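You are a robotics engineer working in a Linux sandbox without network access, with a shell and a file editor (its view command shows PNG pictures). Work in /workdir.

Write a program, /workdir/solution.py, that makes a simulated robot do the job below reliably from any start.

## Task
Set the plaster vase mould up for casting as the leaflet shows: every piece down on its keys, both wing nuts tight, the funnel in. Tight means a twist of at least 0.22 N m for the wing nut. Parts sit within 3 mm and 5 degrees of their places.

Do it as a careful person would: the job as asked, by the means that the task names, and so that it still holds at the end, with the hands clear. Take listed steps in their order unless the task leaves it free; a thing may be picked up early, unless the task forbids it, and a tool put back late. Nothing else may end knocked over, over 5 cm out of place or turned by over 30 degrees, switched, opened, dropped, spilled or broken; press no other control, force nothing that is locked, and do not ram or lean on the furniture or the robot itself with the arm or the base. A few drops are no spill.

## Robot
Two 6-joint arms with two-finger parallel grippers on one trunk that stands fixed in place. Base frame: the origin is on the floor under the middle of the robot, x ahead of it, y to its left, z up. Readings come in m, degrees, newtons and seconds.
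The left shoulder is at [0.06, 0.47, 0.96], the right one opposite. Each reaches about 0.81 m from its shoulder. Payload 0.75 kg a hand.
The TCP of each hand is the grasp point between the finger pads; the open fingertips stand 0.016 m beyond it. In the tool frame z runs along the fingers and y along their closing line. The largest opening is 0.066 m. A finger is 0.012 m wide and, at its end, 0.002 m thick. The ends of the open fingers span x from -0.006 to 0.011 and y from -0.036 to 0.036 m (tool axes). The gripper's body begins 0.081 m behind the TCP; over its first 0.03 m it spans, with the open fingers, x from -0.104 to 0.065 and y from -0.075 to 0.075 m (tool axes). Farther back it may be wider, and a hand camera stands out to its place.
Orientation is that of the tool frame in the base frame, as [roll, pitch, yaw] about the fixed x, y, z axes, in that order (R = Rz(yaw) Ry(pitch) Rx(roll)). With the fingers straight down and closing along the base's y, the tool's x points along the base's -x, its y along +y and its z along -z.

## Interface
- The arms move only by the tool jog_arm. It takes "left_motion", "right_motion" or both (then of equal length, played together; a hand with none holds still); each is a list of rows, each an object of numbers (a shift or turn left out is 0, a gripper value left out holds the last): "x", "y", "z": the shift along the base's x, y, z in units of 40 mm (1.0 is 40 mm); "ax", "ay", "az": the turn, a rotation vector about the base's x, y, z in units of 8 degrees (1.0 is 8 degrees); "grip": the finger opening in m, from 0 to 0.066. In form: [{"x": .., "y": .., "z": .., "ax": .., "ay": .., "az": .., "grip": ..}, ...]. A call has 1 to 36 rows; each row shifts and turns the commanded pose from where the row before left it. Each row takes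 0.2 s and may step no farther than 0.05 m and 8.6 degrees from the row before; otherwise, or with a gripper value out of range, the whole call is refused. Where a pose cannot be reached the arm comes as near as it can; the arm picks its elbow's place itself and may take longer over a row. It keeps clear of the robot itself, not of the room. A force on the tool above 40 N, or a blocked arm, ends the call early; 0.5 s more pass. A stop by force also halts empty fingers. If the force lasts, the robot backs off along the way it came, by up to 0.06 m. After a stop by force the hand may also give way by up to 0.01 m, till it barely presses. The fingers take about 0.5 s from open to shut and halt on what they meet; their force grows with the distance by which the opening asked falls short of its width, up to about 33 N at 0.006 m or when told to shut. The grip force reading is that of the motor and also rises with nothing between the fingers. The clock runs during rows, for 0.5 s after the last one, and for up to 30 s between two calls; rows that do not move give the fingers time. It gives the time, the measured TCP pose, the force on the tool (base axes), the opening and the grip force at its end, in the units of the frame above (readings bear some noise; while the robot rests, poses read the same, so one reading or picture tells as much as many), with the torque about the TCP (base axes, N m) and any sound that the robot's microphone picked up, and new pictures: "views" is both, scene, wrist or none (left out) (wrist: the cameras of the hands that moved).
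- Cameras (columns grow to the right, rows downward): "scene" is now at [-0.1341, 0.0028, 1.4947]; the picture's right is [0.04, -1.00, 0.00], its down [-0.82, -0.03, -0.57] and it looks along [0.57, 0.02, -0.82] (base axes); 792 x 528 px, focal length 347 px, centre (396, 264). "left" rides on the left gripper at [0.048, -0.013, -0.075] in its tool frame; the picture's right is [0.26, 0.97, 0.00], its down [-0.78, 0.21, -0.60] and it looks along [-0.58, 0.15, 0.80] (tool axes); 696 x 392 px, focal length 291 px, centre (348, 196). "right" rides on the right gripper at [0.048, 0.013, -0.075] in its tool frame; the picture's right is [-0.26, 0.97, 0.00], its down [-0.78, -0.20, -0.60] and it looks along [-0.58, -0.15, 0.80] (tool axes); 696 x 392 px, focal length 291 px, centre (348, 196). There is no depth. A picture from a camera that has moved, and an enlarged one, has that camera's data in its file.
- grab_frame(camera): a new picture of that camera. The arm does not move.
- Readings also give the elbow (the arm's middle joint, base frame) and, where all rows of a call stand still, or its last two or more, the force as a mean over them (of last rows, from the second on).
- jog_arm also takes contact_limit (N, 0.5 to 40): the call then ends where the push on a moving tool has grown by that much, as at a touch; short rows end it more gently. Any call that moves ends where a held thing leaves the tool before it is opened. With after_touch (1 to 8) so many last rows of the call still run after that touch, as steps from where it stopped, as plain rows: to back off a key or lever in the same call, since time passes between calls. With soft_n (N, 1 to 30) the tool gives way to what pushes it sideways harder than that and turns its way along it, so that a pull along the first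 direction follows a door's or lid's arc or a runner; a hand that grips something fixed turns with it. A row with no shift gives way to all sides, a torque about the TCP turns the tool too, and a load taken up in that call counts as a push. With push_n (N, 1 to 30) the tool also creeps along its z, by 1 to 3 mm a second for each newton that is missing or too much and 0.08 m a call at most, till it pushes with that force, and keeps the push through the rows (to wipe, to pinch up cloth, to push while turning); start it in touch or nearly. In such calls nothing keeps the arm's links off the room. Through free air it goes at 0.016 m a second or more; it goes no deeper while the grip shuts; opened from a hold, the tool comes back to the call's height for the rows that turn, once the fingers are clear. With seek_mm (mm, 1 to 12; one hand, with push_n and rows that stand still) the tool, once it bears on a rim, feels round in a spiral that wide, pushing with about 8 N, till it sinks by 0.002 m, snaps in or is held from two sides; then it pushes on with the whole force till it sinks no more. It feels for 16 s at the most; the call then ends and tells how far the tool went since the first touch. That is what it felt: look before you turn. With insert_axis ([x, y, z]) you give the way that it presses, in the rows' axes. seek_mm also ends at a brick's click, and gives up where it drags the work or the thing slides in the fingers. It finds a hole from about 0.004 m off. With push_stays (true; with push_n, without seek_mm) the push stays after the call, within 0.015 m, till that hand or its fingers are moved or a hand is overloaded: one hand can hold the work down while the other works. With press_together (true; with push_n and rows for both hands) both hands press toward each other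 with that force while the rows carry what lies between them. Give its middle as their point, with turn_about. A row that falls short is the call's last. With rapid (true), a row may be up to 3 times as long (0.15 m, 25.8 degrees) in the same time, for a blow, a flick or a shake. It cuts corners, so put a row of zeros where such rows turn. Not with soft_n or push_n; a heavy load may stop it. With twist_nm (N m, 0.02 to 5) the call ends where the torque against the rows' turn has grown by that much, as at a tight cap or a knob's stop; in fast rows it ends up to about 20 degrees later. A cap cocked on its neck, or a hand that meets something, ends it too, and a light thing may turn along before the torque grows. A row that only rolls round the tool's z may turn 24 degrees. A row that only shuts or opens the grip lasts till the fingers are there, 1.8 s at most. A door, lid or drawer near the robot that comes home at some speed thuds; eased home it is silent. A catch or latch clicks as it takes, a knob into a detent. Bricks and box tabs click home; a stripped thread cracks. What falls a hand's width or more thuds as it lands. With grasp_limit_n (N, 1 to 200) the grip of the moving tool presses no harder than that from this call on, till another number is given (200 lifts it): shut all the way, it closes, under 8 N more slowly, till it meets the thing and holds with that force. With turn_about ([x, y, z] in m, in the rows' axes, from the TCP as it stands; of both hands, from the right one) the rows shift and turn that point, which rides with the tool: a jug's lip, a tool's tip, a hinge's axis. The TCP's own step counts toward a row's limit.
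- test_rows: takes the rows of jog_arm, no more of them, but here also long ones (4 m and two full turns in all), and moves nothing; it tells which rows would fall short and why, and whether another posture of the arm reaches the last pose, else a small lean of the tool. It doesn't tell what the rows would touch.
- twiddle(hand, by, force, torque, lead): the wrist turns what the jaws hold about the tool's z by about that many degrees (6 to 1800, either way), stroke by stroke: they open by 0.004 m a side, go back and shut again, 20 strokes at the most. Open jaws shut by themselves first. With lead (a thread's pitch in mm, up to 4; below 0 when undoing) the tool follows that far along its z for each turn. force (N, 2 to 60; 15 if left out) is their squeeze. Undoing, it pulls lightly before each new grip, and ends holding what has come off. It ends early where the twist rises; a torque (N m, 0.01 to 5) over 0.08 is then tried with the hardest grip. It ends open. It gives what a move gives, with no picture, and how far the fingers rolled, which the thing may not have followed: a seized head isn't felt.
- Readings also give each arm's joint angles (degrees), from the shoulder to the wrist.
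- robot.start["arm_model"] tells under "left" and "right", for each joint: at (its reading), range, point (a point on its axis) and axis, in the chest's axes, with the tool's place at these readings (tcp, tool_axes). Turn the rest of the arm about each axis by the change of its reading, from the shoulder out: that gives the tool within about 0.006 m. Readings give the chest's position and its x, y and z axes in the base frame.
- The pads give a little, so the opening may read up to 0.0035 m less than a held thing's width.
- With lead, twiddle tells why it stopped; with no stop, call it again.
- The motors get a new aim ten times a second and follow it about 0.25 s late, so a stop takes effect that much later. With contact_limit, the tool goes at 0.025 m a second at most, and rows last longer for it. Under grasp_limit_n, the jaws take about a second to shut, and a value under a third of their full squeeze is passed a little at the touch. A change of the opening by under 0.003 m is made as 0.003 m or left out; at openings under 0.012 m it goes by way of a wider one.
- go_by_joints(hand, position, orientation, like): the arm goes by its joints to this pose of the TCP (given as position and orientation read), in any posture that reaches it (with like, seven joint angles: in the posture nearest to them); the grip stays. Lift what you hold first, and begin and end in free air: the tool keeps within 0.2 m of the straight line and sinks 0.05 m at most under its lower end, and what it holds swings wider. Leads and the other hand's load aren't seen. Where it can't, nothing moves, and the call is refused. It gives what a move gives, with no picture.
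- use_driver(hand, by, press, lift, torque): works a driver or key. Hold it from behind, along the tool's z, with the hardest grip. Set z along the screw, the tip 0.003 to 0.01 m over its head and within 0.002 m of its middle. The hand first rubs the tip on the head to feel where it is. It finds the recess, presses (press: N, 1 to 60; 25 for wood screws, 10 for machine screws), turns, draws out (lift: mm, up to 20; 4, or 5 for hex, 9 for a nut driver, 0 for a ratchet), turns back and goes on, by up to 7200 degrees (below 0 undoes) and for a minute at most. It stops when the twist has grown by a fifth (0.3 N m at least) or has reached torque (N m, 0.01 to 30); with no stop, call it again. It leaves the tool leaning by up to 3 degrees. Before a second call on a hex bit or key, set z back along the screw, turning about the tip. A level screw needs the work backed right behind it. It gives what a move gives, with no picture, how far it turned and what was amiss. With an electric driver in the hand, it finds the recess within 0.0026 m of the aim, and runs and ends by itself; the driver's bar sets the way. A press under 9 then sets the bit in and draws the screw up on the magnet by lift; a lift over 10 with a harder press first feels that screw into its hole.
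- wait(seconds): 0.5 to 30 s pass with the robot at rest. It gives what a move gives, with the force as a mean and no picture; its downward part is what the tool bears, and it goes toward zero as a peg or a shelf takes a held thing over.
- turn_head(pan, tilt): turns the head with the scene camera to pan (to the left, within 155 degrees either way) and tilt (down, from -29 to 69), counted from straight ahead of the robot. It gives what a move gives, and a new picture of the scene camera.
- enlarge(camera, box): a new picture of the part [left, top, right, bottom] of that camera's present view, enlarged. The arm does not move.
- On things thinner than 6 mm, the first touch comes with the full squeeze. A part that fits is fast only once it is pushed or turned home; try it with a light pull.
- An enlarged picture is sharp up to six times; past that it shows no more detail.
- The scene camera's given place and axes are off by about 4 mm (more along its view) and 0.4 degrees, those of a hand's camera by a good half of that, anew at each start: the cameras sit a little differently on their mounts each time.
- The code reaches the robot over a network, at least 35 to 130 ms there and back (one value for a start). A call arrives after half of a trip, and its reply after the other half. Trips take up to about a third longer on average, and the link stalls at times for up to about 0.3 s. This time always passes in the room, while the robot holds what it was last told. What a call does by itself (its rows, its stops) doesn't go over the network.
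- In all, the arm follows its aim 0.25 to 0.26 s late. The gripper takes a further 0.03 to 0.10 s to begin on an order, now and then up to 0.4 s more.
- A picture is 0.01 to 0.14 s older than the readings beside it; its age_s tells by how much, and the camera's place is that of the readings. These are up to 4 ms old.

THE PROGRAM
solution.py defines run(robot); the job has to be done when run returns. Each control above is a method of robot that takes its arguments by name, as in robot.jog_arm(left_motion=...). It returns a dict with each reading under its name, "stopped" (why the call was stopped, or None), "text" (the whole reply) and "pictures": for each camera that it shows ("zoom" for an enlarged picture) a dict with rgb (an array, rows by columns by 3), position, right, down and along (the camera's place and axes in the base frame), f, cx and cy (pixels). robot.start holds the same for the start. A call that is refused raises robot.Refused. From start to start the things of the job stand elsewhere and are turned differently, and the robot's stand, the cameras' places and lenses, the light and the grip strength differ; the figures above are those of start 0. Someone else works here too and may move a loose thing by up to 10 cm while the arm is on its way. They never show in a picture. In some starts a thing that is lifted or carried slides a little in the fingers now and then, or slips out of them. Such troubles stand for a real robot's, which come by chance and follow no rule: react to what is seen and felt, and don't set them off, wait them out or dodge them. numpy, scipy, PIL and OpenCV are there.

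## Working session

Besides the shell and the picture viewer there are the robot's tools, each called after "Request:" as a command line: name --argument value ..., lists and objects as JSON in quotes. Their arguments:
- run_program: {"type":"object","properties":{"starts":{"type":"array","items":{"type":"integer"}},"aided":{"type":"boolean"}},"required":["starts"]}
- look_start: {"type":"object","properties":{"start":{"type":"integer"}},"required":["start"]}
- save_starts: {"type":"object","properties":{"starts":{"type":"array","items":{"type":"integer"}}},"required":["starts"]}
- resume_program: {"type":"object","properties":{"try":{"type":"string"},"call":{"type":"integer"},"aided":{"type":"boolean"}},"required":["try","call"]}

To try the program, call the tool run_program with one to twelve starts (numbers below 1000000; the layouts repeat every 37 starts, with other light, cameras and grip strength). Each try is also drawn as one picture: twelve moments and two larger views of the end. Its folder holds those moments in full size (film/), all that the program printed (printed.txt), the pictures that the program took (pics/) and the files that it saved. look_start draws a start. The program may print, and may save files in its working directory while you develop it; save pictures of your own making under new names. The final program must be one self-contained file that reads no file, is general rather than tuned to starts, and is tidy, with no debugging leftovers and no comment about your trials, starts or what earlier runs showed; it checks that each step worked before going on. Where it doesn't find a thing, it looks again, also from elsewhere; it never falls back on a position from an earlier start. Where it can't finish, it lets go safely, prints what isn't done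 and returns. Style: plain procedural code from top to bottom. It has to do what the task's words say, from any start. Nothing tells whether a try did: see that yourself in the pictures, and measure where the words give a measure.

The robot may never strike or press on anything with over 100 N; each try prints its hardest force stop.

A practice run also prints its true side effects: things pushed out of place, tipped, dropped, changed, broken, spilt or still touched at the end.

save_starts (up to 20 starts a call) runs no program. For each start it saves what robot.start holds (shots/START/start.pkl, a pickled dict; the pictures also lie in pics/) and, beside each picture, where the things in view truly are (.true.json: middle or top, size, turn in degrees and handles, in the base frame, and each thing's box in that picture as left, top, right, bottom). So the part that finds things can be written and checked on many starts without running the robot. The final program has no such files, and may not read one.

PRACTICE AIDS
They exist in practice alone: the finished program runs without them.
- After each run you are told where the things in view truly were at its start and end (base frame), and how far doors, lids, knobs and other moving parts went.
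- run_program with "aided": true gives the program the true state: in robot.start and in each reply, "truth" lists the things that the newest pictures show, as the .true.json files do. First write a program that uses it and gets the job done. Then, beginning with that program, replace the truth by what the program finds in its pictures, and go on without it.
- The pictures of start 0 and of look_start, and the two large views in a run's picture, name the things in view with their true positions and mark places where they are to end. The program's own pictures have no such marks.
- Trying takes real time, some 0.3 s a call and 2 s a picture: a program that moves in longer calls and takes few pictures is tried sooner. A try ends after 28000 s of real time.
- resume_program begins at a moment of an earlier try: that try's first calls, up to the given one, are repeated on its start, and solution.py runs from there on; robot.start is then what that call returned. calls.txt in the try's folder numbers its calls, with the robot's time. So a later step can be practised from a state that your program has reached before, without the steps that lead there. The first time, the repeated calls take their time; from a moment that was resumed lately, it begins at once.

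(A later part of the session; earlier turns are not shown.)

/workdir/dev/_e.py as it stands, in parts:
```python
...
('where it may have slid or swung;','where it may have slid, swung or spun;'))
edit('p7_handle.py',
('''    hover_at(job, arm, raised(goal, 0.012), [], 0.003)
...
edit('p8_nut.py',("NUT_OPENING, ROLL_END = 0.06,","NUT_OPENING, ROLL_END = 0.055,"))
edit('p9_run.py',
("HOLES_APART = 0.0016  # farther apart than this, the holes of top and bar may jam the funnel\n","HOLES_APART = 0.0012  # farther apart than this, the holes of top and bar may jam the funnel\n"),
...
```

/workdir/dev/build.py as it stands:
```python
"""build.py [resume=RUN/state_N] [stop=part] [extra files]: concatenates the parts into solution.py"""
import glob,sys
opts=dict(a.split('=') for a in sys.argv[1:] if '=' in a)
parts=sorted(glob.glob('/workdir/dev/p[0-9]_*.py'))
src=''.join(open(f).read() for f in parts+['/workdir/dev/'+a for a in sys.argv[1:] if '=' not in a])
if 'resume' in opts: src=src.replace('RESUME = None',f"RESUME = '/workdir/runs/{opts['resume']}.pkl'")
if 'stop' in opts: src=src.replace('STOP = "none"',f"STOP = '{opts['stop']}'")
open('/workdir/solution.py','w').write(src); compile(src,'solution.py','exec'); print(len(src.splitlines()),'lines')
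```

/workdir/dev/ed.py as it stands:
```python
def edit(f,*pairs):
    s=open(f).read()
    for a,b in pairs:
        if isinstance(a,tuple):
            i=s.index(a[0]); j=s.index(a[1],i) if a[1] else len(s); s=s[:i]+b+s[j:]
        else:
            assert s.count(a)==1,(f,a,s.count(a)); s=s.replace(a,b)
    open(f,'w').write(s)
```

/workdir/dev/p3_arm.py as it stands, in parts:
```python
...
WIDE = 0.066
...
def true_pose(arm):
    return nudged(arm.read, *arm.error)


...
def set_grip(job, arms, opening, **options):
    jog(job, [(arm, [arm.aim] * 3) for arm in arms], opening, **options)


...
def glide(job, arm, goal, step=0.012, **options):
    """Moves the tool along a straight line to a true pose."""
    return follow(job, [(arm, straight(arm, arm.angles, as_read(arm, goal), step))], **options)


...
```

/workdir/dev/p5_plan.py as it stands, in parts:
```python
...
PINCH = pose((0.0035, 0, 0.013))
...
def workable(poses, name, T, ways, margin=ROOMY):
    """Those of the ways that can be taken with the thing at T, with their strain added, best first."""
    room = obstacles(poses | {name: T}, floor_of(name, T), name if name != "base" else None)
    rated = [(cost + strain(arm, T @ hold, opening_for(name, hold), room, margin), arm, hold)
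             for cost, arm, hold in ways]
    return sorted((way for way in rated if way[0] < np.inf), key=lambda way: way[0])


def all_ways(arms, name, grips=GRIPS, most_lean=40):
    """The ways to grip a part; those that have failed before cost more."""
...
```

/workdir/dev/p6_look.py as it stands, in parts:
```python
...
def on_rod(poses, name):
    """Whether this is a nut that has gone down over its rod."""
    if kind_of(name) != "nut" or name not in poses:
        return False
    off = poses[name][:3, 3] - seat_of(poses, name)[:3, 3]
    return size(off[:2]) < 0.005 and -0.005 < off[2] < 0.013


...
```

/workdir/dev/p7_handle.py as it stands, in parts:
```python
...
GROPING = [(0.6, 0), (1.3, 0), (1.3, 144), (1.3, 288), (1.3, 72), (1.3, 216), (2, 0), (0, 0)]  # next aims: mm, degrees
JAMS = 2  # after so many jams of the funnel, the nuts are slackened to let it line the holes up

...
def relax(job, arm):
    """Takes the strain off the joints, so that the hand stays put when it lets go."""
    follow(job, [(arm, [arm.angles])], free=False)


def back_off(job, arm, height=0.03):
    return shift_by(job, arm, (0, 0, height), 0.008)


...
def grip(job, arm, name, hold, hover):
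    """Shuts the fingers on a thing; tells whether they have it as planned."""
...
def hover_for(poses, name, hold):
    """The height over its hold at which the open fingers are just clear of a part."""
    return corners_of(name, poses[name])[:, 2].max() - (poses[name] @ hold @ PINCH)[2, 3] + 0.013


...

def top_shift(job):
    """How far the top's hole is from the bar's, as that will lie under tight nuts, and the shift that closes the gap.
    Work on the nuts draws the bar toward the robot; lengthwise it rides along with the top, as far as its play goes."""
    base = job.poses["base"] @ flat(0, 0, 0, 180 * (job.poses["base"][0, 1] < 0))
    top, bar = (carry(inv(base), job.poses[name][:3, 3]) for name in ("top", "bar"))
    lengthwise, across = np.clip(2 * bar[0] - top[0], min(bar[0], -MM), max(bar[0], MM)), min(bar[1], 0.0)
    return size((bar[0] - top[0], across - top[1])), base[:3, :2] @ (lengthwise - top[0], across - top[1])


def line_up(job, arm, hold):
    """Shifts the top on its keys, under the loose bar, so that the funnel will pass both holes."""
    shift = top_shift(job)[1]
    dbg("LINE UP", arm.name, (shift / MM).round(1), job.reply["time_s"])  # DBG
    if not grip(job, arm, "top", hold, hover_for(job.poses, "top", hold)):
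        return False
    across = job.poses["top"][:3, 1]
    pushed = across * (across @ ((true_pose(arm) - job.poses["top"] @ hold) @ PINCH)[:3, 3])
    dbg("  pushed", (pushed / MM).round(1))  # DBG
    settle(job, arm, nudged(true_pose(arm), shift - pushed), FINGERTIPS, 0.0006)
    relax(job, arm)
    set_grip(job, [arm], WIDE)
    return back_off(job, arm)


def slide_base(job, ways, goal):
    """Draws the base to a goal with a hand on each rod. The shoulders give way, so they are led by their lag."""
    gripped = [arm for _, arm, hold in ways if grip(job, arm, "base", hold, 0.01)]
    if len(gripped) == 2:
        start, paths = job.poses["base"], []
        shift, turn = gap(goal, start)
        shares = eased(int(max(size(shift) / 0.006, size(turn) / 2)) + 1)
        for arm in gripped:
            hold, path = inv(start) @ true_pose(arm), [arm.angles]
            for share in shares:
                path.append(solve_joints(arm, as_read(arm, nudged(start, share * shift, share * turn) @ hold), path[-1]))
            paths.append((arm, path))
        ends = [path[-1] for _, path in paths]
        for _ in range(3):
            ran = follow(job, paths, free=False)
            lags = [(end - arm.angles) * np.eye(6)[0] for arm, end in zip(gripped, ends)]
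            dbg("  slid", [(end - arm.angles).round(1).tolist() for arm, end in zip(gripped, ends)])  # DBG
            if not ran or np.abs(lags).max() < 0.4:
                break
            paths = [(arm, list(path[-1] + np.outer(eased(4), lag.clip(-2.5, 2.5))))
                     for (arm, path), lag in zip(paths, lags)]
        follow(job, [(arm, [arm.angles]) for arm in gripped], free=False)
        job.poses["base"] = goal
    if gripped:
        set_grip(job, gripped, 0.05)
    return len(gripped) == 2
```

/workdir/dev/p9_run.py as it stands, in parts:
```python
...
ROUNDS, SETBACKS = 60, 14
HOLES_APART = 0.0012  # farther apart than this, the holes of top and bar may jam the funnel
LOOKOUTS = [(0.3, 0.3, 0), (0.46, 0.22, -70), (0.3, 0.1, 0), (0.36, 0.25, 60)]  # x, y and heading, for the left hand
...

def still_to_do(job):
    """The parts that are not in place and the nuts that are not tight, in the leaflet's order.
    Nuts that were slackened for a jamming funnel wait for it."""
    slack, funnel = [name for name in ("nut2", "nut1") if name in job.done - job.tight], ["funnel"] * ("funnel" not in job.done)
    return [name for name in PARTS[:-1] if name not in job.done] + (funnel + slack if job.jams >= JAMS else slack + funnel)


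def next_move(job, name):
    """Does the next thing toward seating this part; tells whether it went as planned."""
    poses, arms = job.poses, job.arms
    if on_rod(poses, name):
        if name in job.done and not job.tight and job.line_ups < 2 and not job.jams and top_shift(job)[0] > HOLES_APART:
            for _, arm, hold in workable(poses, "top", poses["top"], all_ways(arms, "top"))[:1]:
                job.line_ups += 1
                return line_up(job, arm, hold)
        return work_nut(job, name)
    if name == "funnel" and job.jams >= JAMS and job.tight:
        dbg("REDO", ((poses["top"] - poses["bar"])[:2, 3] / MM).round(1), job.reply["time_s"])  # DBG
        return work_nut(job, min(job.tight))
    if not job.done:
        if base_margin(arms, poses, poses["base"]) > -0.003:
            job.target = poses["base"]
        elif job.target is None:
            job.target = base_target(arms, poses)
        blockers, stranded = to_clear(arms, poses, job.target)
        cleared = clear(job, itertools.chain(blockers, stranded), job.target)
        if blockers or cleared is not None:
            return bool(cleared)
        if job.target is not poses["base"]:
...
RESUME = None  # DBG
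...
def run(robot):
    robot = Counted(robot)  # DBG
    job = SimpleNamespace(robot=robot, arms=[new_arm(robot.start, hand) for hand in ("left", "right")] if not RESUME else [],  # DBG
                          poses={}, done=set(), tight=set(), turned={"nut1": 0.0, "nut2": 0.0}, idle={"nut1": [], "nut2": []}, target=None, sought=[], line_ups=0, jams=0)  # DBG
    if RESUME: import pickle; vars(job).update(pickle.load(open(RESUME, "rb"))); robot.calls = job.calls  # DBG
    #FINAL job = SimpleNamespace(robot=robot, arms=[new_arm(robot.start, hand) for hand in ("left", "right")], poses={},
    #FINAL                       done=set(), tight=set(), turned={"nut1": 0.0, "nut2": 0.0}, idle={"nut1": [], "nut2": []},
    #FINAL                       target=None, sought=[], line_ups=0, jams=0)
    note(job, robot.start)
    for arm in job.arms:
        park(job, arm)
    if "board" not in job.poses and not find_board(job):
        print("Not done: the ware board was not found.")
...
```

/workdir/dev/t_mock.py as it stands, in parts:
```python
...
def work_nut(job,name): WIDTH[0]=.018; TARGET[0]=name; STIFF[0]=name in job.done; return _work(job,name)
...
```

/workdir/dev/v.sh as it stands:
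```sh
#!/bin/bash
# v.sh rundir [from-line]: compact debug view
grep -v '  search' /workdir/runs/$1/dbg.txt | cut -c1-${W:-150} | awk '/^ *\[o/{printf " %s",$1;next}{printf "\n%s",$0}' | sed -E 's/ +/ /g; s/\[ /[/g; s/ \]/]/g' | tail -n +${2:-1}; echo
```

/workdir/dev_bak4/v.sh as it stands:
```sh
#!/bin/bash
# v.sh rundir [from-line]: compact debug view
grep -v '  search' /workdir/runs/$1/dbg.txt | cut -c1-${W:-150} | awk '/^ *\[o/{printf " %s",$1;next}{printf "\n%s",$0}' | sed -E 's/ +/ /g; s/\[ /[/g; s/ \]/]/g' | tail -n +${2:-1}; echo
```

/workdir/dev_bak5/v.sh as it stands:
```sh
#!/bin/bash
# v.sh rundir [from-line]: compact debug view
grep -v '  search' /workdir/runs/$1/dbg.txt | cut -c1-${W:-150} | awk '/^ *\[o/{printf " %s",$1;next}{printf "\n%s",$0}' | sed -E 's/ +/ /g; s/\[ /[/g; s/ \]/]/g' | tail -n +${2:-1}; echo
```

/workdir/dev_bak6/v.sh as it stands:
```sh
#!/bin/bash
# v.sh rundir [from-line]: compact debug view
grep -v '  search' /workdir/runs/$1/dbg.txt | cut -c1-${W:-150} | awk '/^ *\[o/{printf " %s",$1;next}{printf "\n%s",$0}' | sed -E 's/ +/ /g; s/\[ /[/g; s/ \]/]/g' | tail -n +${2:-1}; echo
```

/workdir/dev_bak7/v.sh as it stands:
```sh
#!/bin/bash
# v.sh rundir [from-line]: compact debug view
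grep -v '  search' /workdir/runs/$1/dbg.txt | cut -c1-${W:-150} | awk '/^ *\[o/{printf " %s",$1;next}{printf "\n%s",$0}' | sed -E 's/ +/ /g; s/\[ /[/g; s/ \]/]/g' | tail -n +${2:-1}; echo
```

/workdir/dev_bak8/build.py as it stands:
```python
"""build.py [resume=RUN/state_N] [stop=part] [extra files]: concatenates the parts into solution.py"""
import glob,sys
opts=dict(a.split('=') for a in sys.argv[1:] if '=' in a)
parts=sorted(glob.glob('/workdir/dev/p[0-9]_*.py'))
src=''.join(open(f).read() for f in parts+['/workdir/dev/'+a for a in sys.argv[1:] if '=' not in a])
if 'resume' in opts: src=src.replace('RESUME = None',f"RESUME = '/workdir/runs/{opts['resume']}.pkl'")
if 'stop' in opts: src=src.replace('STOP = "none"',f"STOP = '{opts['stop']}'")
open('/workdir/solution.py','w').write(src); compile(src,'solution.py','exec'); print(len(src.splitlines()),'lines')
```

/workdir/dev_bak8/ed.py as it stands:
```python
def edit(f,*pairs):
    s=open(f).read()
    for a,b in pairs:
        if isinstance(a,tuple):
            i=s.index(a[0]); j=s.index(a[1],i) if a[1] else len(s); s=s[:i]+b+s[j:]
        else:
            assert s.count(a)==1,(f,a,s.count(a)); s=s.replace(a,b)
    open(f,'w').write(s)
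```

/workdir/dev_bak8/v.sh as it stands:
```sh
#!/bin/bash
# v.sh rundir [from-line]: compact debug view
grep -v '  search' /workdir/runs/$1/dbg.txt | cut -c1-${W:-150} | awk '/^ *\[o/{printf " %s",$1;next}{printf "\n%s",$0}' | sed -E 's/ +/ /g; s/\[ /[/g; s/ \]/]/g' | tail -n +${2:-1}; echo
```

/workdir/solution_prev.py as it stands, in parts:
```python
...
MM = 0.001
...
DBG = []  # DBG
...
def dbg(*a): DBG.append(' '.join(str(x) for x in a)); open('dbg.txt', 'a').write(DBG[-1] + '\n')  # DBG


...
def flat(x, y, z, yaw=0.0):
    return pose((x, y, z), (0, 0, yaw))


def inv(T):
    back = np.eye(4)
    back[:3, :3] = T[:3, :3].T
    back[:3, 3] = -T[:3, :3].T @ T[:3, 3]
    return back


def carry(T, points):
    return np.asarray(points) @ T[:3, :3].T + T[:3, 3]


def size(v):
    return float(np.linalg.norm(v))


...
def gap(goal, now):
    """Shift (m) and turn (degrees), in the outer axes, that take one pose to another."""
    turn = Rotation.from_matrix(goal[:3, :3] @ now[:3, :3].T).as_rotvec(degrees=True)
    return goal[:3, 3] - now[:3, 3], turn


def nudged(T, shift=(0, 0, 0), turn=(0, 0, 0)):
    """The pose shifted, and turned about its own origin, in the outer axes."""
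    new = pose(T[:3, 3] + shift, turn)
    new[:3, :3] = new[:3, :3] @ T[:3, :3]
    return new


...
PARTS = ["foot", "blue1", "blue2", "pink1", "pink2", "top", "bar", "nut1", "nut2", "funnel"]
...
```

```bash
cd /workdir/dev; W=170 ./v.sh 029_start58 | sed -n '/LINE UP/,/STROKE/p' | head -70
```

```text
LINE UP left [-1.7 -0.5 0.] 1365.8
 thing [0.3 0.3 0.] [0. -0. -0.1] top:1.00/108 base:0.94/99 bar:0.98/193 nut1:0.95/249 [o130]
 sight 0.92 [1.2 7.4 -2.] [2.3 -0.9 1.9] off [-0.3 1.5 -1.2] [-0.5 0.4 -0.3] L
 thing [-0. 0.1 0.] [0. -0. 0.] top:1.00/106 base:0.95/95 bar:0.92/193 nut1:0.94/247 [o131]
 sight 0.91 [1.4 7.6 -1.6] [2.1 -0.9 1.8] off [0.1 0.2 0.4] [-0.1 -0. -0.1] 
 settle 2.7 [-2.6 0.7 0.2] [0.1 0.2 0.2]
 settle 1.7 [-0.3 -0.9 2.4] [-0. 0. -0.3]
 reach top short 0.8 [-0.2 -0. 0.8]
 grip top width 0.0551 32.7
 pushed [-0.3 0. -0.]
 settle 1.5 [-1.4 -0.6 0.] [0. 0. 0.]
 settle 1.3 [-1.1 -0.7 -0.2] [0.1 0.1 -0.1]
 settle 0.5 [-0.3 -0.5 -0.3] [0.1 -0. 0.]
 firm top:1.00[0.8 -0.7] bar:0.93[-0.9 -0.8]
 mould nut1 0.88 1 [0.4 0.1 0.3] [0.3 -1. 63.8]
 mould nut2 0.88 1 [-0.1 0. 1.1] [-0.8 -1.4 1.7] [o132]
CALL 750 ['nut2'] missing [] 1398.6
LINE UP left [-1.7 -0.3 0.] 1398.6
 thing [0.3 0.3 0.] [0. -0. -0.1] top:1.00/106 base:0.90/98 bar:0.97/191 nut1:0.96/249 [o133]
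 sight 0.91 [1.2 7.7 -1.9] [2.2 -1. 1.9] off [-0.2 1.6 -0.8] [-0.5 0.2 -0.2] L
 thing [-0. 0.1 0.] [0. -0. 0.1] top:1.00/107 base:0.94/96 bar:0.92/193 nut1:0.90/246 [o134]
 sight 0.91 [1.3 7.6 -2.1] [2.2 -1. 1.9] off [0.1 -0.1 -0.1] [-0. 0.1 -0.1] 
 settle 1.3 [-1.2 0.4 -1.4] [0.1 -0.1 0.1]
 reach top short -0.7 [-0.2 0.4 -0.7]
 grip top width 0.0551 33.1
 pushed [-0.2 0. -0.]
 settle 1.6 [-1.6 -0.3 0.] [0. 0. 0.]
 settle 1.7 [-1.7 -0.4 -0.2] [-0.1 0.1 -0.]
 settle 1.0 [-0.9 -0.5 -0.3] [0.1 -0.1 -0.3]
 settle 1.3 [-0.7 -1. -0.6] [-0.1 -0.2 -0.2]
 settle 1.2 [-1. -0.6 -0.3] [-0. -0.1 -0.2]
 settle 1.1 [-0.9 -0.6 -0.4] [-0. -0.1 -0.2]
 settle 1.1 [-0.9 -0.6 -0.3] [-0. -0.1 -0.2]
 settle 1.1 [-1. -0.5 -0.3] [0. 0. -0.2]
 firm top:1.00[1.3 -0.8] bar:0.92[-0.4 -0.6]
 mould nut1 0.89 1 [0.4 0. 0.1] [0.3 -1. 63.9]
 mould nut2 0.9 1 [0.1 -0. 1.] [-1. -1.8 1.4] [o135]
CALL 775 ['nut2'] missing [] 1438.2
 thing [-0.3 -0.1 1.1] [1.3 2.3 1.1] nut2:0.86/270 base:0.99/112 top:1.00/33 bar:0.96/77 [o136]
 sight 0.82 [2.1 6.8 -1.1] [3. -0.8 1.7] off [0.9 0.1 -0.4] [0.3 0.1 0.] L
 thing [-0.1 -0.1 0.1] [0.2 0.7 0.2] nut2:0.82/271 base:0.97/114 top:1.00/34 bar:0.97/78 [o137]
 sight 0.79 [2.1 6.9 -1.3] [2.8 -0.9 1.9] off [-0. 0. -0.2] [-0.2 -0.1 0.2] 
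 settle 24.4 [-0.5 0.9 -34.8] [-0. 0. 0.1]
 settle 0.3 [-0.3 -0.1 -0.2] [0.2 0.1 0.1]
 thing [-0.1 0.2 -1.] [-0.1 -0.3 -0.] nut2:0.84/226 base:0.86/69 top:1.00/33 bar:0.94/77 [o138]
 sight 0.81 [2.3 6.9 -0.9] [3. -0.7 1.6] off [0.2 0.1 0.4] [0.1 0.3 -0.3] 
 settle 0.3 [0.2 0.2 0.3] [-0.1 -0.2 0.4]
 STROKE h 0.8 seen 1.1 w 0.0167 0.0167 turn 180 q6 -46.0 idle 0.03 M [0.01 0.03 -0. -0.04 0.02 0.03 0.03 0.01 0. 0.03 0.05 0.01] []
```

```bash
cd /workdir/dev; python3 - <<'EOF'
from ed import edit
edit('p7_handle.py',
('''JAMS = 2  # after so many jams of the funnel, the nuts are slackened to let it line the holes up''',
 '''JAMS = 2  # after so many jams of the funnel, the nuts are slackened and the holes lined up afresh'''),
(('def top_shift(job):','def slide_base('),'''def top_shift(job):
    """How far the top's hole is from the bar's, as that will lie under tight nuts, and the shift that closes the gap.
    Work on the nuts draws the bar toward the robot; it also rides along with the top, as far as its play goes."""
    base = job.poses["base"] @ flat(0, 0, 0, 180 * (job.poses["base"][0, 1] < 0))
    top, bar = (carry(inv(base), job.poses[name][:3, 3]) / MM for name in ("top", "bar"))
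    lengthwise, across = np.clip(2 * bar[0] - top[0], -0.7, 0.7) - top[0], np.clip(bar[1] - 0.5, -1.7, -0.5) - top[1]
    give = (1 + job.line_ups / 2) * (across < -0.3)
    return size((bar[0] - top[0], across)) * MM, base[:3, :2] @ (lengthwise, across - give) * MM


def push_to(job, arm, goal):
    """Presses the tool on to a true pose against friction, by aiming ever farther beyond it."""
    aim = goal
    for _ in range(6):
        glide(job, arm, aim, 0.003, free=False)
        miss = gap(goal, true_pose(arm))[0]
        dbg("   push", (miss / MM).round(1), ((aim - goal)[:3, 3] / MM).round(1))  # DBG
        if size(miss[:2]) < 0.0007:
            break
        aim = nudged(aim, miss.clip(-0.0015, 0.0015) * (1.3, 1.3, 0.5))


def line_up(job, arm, hold):
    """Shifts the top on its keys, under the loose bar, so that the funnel will pass both holes."""
    shift = top_shift(job)[1]
    job.line_ups += 1
    dbg("LINE UP", arm.name, round(top_shift(job)[0] / MM, 1), (shift / MM).round(1), job.reply["time_s"])  # DBG
    if not grip(job, arm, "top", hold, hover_for(job.poses, "top", hold)):
        return False
    across = job.poses["top"][:3, 1]
    pushed = across * (across @ ((true_pose(arm) - job.poses["top"] @ hold) @ PINCH)[:3, 3])
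    dbg("  pushed", (pushed / MM).round(1))  # DBG
    push_to(job, arm, nudged(true_pose(arm), shift - pushed))
    relax(job, arm)
    set_grip(job, [arm], WIDE)
    return back_off(job, arm)


'''))
edit('p9_run.py',
('HOLES_APART = 0.0012  #','HOLES_APART = 0.001  #'),
(('def still_to_do(job):','    if not job.done:\n'),'''def still_to_do(job):
    """The parts that are not in place and the nuts that are not tight, in the leaflet's order."""
    slack = [name for name in ("nut2", "nut1") if name in job.done - job.tight]
    return [name for name in PARTS[:-1] if name not in job.done] + slack + ["funnel"] * ("funnel" not in job.done)


def next_move(job, name):
    """Does the next thing toward seating this part; tells whether it went as planned."""
    poses, arms = job.poses, job.arms
    if job.jams >= JAMS and job.tight:
        dbg("REDO", ((poses["top"] - poses["bar"])[:2, 3] / MM).round(1), job.reply["time_s"])  # DBG
        return work_nut(job, min(job.tight))
    if job.jams >= JAMS:
        job.jams = job.line_ups = 0
    if on_rod(poses, name):
        if name in job.done and not job.tight and job.line_ups < 3 and top_shift(job)[0] > HOLES_APART:
            for _, arm, hold in workable(poses, "top", poses["top"], all_ways(arms, "top"))[:1]:
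                return line_up(job, arm, hold)
        return work_nut(job, name)
'''))
EOF
grep -n "jams" p*.py; python3 build.py resume=029_start58/state_730; python3 t_mock.py 21
```

```text
p7_handle.py:9:JAMS = 2  # after so many jams of the funnel, the nuts are slackened and the holes lined up afresh
p7_handle.py:238:    well aside of the first and then moves in. A funnel that jams is let go of, as it may then drop in by itself."""
p7_handle.py:259:                job.jams += jammed
p7_handle.py:260:                return holding(arm) and not (jammed and job.jams == JAMS)
p9_run.py:73:    if job.jams >= JAMS and job.tight:
p9_run.py:76:    if job.jams >= JAMS:
p9_run.py:77:        job.jams = job.line_ups = 0
p9_run.py:139:                          poses={}, done=set(), tight=set(), turned={"nut1": 0.0, "nut2": 0.0}, idle={"nut1": [], "nut2": []}, target=None, sought=[], line_ups=0, jams=0)  # DBG
p9_run.py:143:    #FINAL                       target=None, sought=[], line_ups=0, jams=0)
2153 lines
== 21
The mould is set up.
setbacks 0 rounds 20 t 1031
60 s ['SLIDE [0.4  0.04] -90 (array([0.4 , 0.04]), -90) 110', 'LINE UP left 2.0 [-3. -0.  0.] 859', 'LINE UP left 2.0 [-3.5 -0.   0. ] 885', 'LINE UP left 2.0 [-4. -0.  0.] 912']
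```

```bash
cd /workdir/dev; python3 - <<'EOF'
from ed import edit
edit('p9_run.py',('''vars(job).update(pickle.load(open(RESUME, "rb")))''','''vars(job).update(min((pickle.load(open(f"/workdir/runs/{r}.pkl", "rb")) for r in RESUME.split(",")), key=lambda s: abs(s["reply"]["time_s"] - robot.start["time_s"])))'''))
edit('build.py',('''f"RESUME = '/workdir/runs/{opts['resume']}.pkl'"''','''f"RESUME = '{opts['resume']}'"'''))
EOF
python3 build.py resume=029_start58/state_730,029_start53/state_657,029_start53/state_944
```

```text
2153 lines
```

Request:
resume_program --try "029_start58" --call 730

```text
start 58: the program ran to its end; ended at 1606 s after 175 calls; force stops 0; side effects: none; picture: runs/030_start58/film.png
truly, at the start (base frame, m): mould clamp base middle [0.53, 0.13, 0.834], turned -90.0 degrees; white mould foot middle [0.339, 0.404, 0.772], turned -104.0 degrees; blue mould half middle [0.49, 0.31, 0.781], turned -90.0 degrees; blue mould half middle [0.59, 0.41, 0.781], turned 0.0 degrees; pink mould half middle [0.59, 0.31, 0.781], turned 90.0 degrees; pink mould half middle [0.49, 0.41, 0.781], turned 0.0 degrees; yellow mould top middle [0.589, -0.164, 0.768], turned 76.0 degrees; wooden clamp bar middle [0.38, 0.125, 0.766], turned -132.0 degrees; green slip funnel middle [0.592, -0.033, 0.786], turned 127.0 degrees; wing nut middle [0.482, -0.185, 0.77], turned -113.0 degrees; wing nut middle [0.308, -0.176, 0.76], turned 75.0 degrees; mould ware board middle [0.49, 0.13, 0.763], turned -90.0 degrees
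truly, at the end (base frame, m): mould clamp base middle [0.403, 0.043, 0.834], turned -91.0 degrees; white mould foot middle [0.404, 0.043, 0.786], turned 89.0 degrees; blue mould half middle [0.404, 0.015, 0.813], turned -91.0 degrees; blue mould half middle [0.405, 0.071, 0.813], turned 89.0 degrees; pink mould half middle [0.403, 0.015, 0.849], turned -93.0 degrees; pink mould half middle [0.404, 0.072, 0.849], turned 90.0 degrees; yellow mould top middle [0.403, 0.043, 0.872], turned 88.0 degrees; wooden clamp bar middle [0.402, 0.043, 0.886], turned -91.0 degrees; green slip funnel middle [0.402, 0.043, 0.894], turned 173.0 degrees; wing nut middle [0.402, -0.033, 0.902], turned -105.0 degrees; wing nut middle [0.405, 0.119, 0.902], turned 105.0 degrees; mould ware board middle [0.491, 0.131, 0.763], turned -90.0 degrees
The mould is set up.
setbacks 0 rounds 4 t 1605.9
```

```bash
cd /workdir/dev; grep -E "firm|LINE UP|push|REDO|SEAT|lower|STROKE" /workdir/runs/030_start58/dbg.txt | cut -c1-130; grep -n "^RESUME" /workdir/solution.py
```

```text
  firm top:1.00[ 0.9 -0.4] bar:0.94[-0.8 -0.9]
LINE UP left 2.3 [-3.2 -0.2  0. ] 1366.0
  pushed [ 0.5 -0.   0. ]
   push [-1.9 -0.6 -0.6] [0. 0. 0.]
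   push [-1.5 -0.4 -0.5] [-2.  -0.8 -0.3]
   push [-1.1 -0.6 -0.4] [-3.9 -1.3 -0.6]
   push [-0.4 -0.9 -0.6] [-5.2 -2.  -0.8]
   push [-0.3 -0.6 -0.4] [-5.7 -3.2 -1.1]
  firm top:0.99[-1.  -0.1] bar:0.98[-1.2 -0.4]
  STROKE h 0.8 seen 1.1 w 0.0167 0.0167 turn 179 q6 -45.0 idle 0.03 M [ 0.01  0.04  0.02  0.06  0.03  0.02  0.01  0.04  0.02  0.04
  STROKE h 0.2 seen 0.4 w 0.0167 0.0167 turn 178 q6 -44.0 idle 0.03 M [-0.02 -0.02 -0.02  0.06  0.02  0.02  0.07  0.07  0.07  0.17
  STROKE h -0.3 seen 0.4 w 0.0167 0.0167 turn 53 q6 -65.0 idle 0.03 M [0.14 0.15 0.08 0.31 0.38] []
  firm top:0.99[-1.1  0. ] bar:0.95[-1.3 -0.2]
  STROKE h 0.8 seen 0.4 w 0.0167 0.0167 turn 179 q6 76.0 idle 0.05 M [0.01 0.02 0.06 0.02 0.06 0.07 0.06 0.08 0.05 0.05 0.13 0.11]
  STROKE h 0.2 seen 0.3 w 0.0167 0.0167 turn 125 q6 8.0 idle 0.05 M [0.11 0.14 0.14 0.13 0.16 0.15 0.1  0.21 0.23 0.26 0.32 0.32] 
  firm top:1.00[-1.3 -0.1] bar:0.95[-1.7 -0.5]
SEAT funnel right 4.0 1550.2
  lower over -2.0 [ 0.  -0.1 -2.4] [-1.   0.1 -0. ]
  lower over 1.7 [-0.4 -0.7  0.8] [-2.2  1.   0.1]
  firm top:1.00[-1.3 -0.1] bar:0.93[-1.6 -0.6]
2119:RESUME = '029_start58/state_730,029_start53/state_657,029_start53/state_944'  # DBG
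```

Request:
resume_program --try "029_start53" --call 944

```text
start 53: the program ran to its end; ended at 2040 s after 226 calls; force stops 0; side effects: none; picture: runs/031_start53/film.png
truly, at the start (base frame, m): mould clamp base middle [0.48, 0.03, 0.834], turned -90.0 degrees; white mould foot middle [0.305, 0.304, 0.772], turned 4.0 degrees; blue mould half middle [0.44, 0.21, 0.781], turned -90.0 degrees; blue mould half middle [0.54, 0.31, 0.781], turned 0.0 degrees; pink mould half middle [0.54, 0.21, 0.781], turned 90.0 degrees; pink mould half middle [0.44, 0.31, 0.781], turned 0.0 degrees; yellow mould top middle [0.601, -0.245, 0.768], turned 173.0 degrees; wooden clamp bar middle [0.34, 0.03, 0.766], turned -90.0 degrees; green slip funnel middle [0.336, -0.118, 0.786], turned -120.0 degrees; wing nut middle [0.263, -0.054, 0.76], turned -80.0 degrees; wing nut middle [0.42, -0.235, 0.77], turned -111.0 degrees; mould ware board middle [0.44, 0.03, 0.763], turned -90.0 degrees
truly, at the end (base frame, m): mould clamp base middle [0.433, 0.018, 0.834], turned -90.0 degrees; white mould foot middle [0.434, 0.017, 0.786], turned -90.0 degrees; blue mould half middle [0.435, -0.011, 0.813], turned -91.0 degrees; blue mould half middle [0.435, 0.046, 0.813], turned 90.0 degrees; pink mould half middle [0.434, -0.01, 0.849], turned -90.0 degrees; pink mould half middle [0.434, 0.046, 0.849], turned 90.0 degrees; yellow mould top middle [0.433, 0.018, 0.872], turned -90.0 degrees; wooden clamp bar middle [0.433, 0.019, 0.886], turned -91.0 degrees; green slip funnel middle [0.434, 0.019, 0.894], turned -111.0 degrees; wing nut middle [0.434, 0.094, 0.902], turned 120.0 degrees; wing nut middle [0.433, -0.058, 0.902], turned -86.0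 degrees
The mould is set up.
setbacks 0 rounds 8 t 2039.3
```

```bash
cd /workdir/dev; grep -E "firm|LINE UP|push|REDO|SEAT|lower|STROKE|SLACKEN" /workdir/runs/031_start53/dbg.txt | sed -E 's/w 0\S+ 0\S+ //; s/ +/ /g' | cut -c1-150; cat p*.py | grep -v '# DBG$' | awk 'length>120' | wc -l; cat p[0-9]*.py | grep -v '# DBG$' | awk 'length>120 {print length": "$0}'
```

```text
 firm top:1.00[-0.2 -1.1] bar:0.96[-1.7 0. ]
REDO [ 1.5 -1.1] 1680.9
 SLACKEN nut1 -123 55 0.0169
 firm top:1.00[-0.1 -1. ] bar:0.96[-1.4 0.1]
REDO [ 1.3 -1.1] 1719.8
 SLACKEN nut2 -34 145 0.0169
 firm top:1.00[-0.1 -1.1] bar:0.97[-1.5 -0. ]
LINE UP left 1.9 [-2.6 1.8 0. ] 1754.5
 pushed [ 0.5 -0. 0. ]
 push [-1.9 0.5 -0.3] [0. 0. 0.]
 push [-1.4 0. -0.6] [-2. 0.7 -0.2]
 push [-0.2 -0.8 -0.8] [-3.7 0.8 -0.5]
 push [-0.5 -1.1 -0.4] [-4. -0.2 -0.9]
 push [-0.6 -0.9 -0.4] [-4.6 -1.6 -1.1]
 push [-0.6 -0.9 -0.4] [-5.3 -2.7 -1.3]
 firm top:1.00[-0.6 0.1] bar:0.98[-1.4 0.7]
LINE UP left 1.3 [-2.6 0.7 0. ] 1795.4
 pushed [-0.1 0. -0. ]
 push [-1.9 0.4 -0.3] [0. 0. 0.]
 push [-1.2 -0.2 -0.4] [-2. 0.5 -0.1]
 push [-0.9 -0.4 -0.4] [-3.5 0.2 -0.3]
 push [-0.9 -0.5 -0.3] [-4.7 -0.4 -0.5]
 push [-0.8 -0.7 -0.3] [-5.8 -1.1 -0.7]
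 push [-0.7 -0.7 -0.3] [-6.8 -2.1 -0.8]
 firm top:1.00[-0.6 0.3] bar:0.98[-1.2 0.7]
LINE UP left 1.1 [-3. 0.5 0. ] 1835.6
 pushed [-0.4 0. -0. ]
 push [-2.5 0.5 0. ] [0. 0. 0.]
 push [-1.6 -0.2 -0.2] [-2. 0.6 0. ]
 push [-1. -0.5 -0.4] [-3.9 0.4 -0.1]
 push [-0.7 -0.7 -0.5] [-5.2 -0.3 -0.3]
 push [-0.7 -0.9 -0.3] [-6.1 -1.2 -0.5]
 push [-0.1 -1.5 -0.3] [-7.1 -2.4 -0.7]
 firm top:1.00[-0.7 0.4] bar:0.99[-1.1 0.8]
 STROKE h 0.1 seen 0.7 turn 149 q6 -42.0 idle 0.04 M [-0.01 -0.01 0.02 0.03 0.08 0.11 0.17 0.18 0.17 0.21 0.28 0.4 ] []
 firm top:1.00[-0.6 0.6] bar:0.97[-1. 1.]
 STROKE h 0.2 seen 0.4 turn 178 q6 157.0 idle 0.06 M [0. 0.05 0.05 0.07 0.08 0.11 0.06 0.14 0.19 0.08 0.16 0.19 0.24 0.26] []
 STROKE h -0.3 seen -0.1 turn 53 q6 -4.0 idle 0.06 M [0.15 0.11 0.19 0.27 0.34] []
 firm top:1.00[-0.9 0.4] bar:0.97[-1.3 0.8]
SEAT funnel right 1.0 1984.5
 lower over -0.2 [-0. 0.2 -0.8] [-0.7 0.8 -0.4]
 lower over 0.3 [0.5 0.2 0.1] [-0.3 -0.1 -0.1]
 firm top:1.00[-0.9 0.4] bar:0.97[-1.2 0.8]
18
170:         offsets=np.zeros(9), spread=np.diag(OFFSETS ** 2), error=(np.zeros(3), np.zeros(3)), width=start[hand + "_width"], held=None, hold=None, parked=False, shunned=[])
121:     return [(value, flat(*eye[:2] - ((u, v) - patch["centre"])[::-1] * (eye[2] - BOARD - level) / patch["f"], BOARD, yaw)
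121:     if name not in PARTS or toppled(level) or not 0.35 < share < 0.88 or over_board(poses["board"], level[:3, 3], 0.025):
121:     if name != "board" and abs(floor_of(name, guess) - BOARD) < 0.004 and not over_board(poses["board"], middle, -0.002):
123:             blind = max(0.0, 1 - mould_in_view(arm, poses, seats[0], seat @ hold) / 600) if kind_of(name) == "nut" else 0.0
122:                 spots.append((0.2 * size(T[:3, 3] - poses[name][:3, 3]) + 0.04 * crowded[1] + 0.02 * (inside < 0.015), T))
123:         if len(shortlist) < 5 and not any(near(T, other, 0.025) and size(gap(T, other)[1]) < 15 for _, other in shortlist):
123:     for along, round_ in ((1, 1), (1, 0.5), (0.5, 0.5), (1, 0.25), (0.5, 0.25), (0.25, 0.25), (1, 0), (0.5, 0), (0, 0.15)):
121:     return blockers, (name for name in parts if name not in blockers and seating_cost(arms, poses, target, name) is None)
121:     """Finds how the held thing sits in the fingers, where it may have slid, swung or spun; tells whether it is there."""
121:                 results.append(lock_thing(view, poses | {name: raised(poses[name], -drop)}, FORMS, name, ASTRAY, ASTRAY))
127:     share, poses = lock_on(links, poses, forms, {"hand": (poses["hand"], HAND_SLACK)}, "hand", HAND_REACH, 1, (4, 2.5, 1.5, 1))
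122: ENTERED = {"bar": 0.0225, "nut": 0.0105, "funnel": 0.018}  # heights at which a part is surely over its rod or in its hole
121:                 path.append(solve_joints(arm, as_read(arm, nudged(start, share * shift, share * turn) @ hold), path[-1]))
126:         share, board = search([(job.whole, overhead(job.whole, job.poses, (0.47, 0), (1.0, 1.3), 0.005))], job.poses, "board")
123:     #FINAL                       done=set(), tight=set(), turned={"nut1": 0.0, "nut2": 0.0}, idle={"nut1": [], "nut2": []},
```

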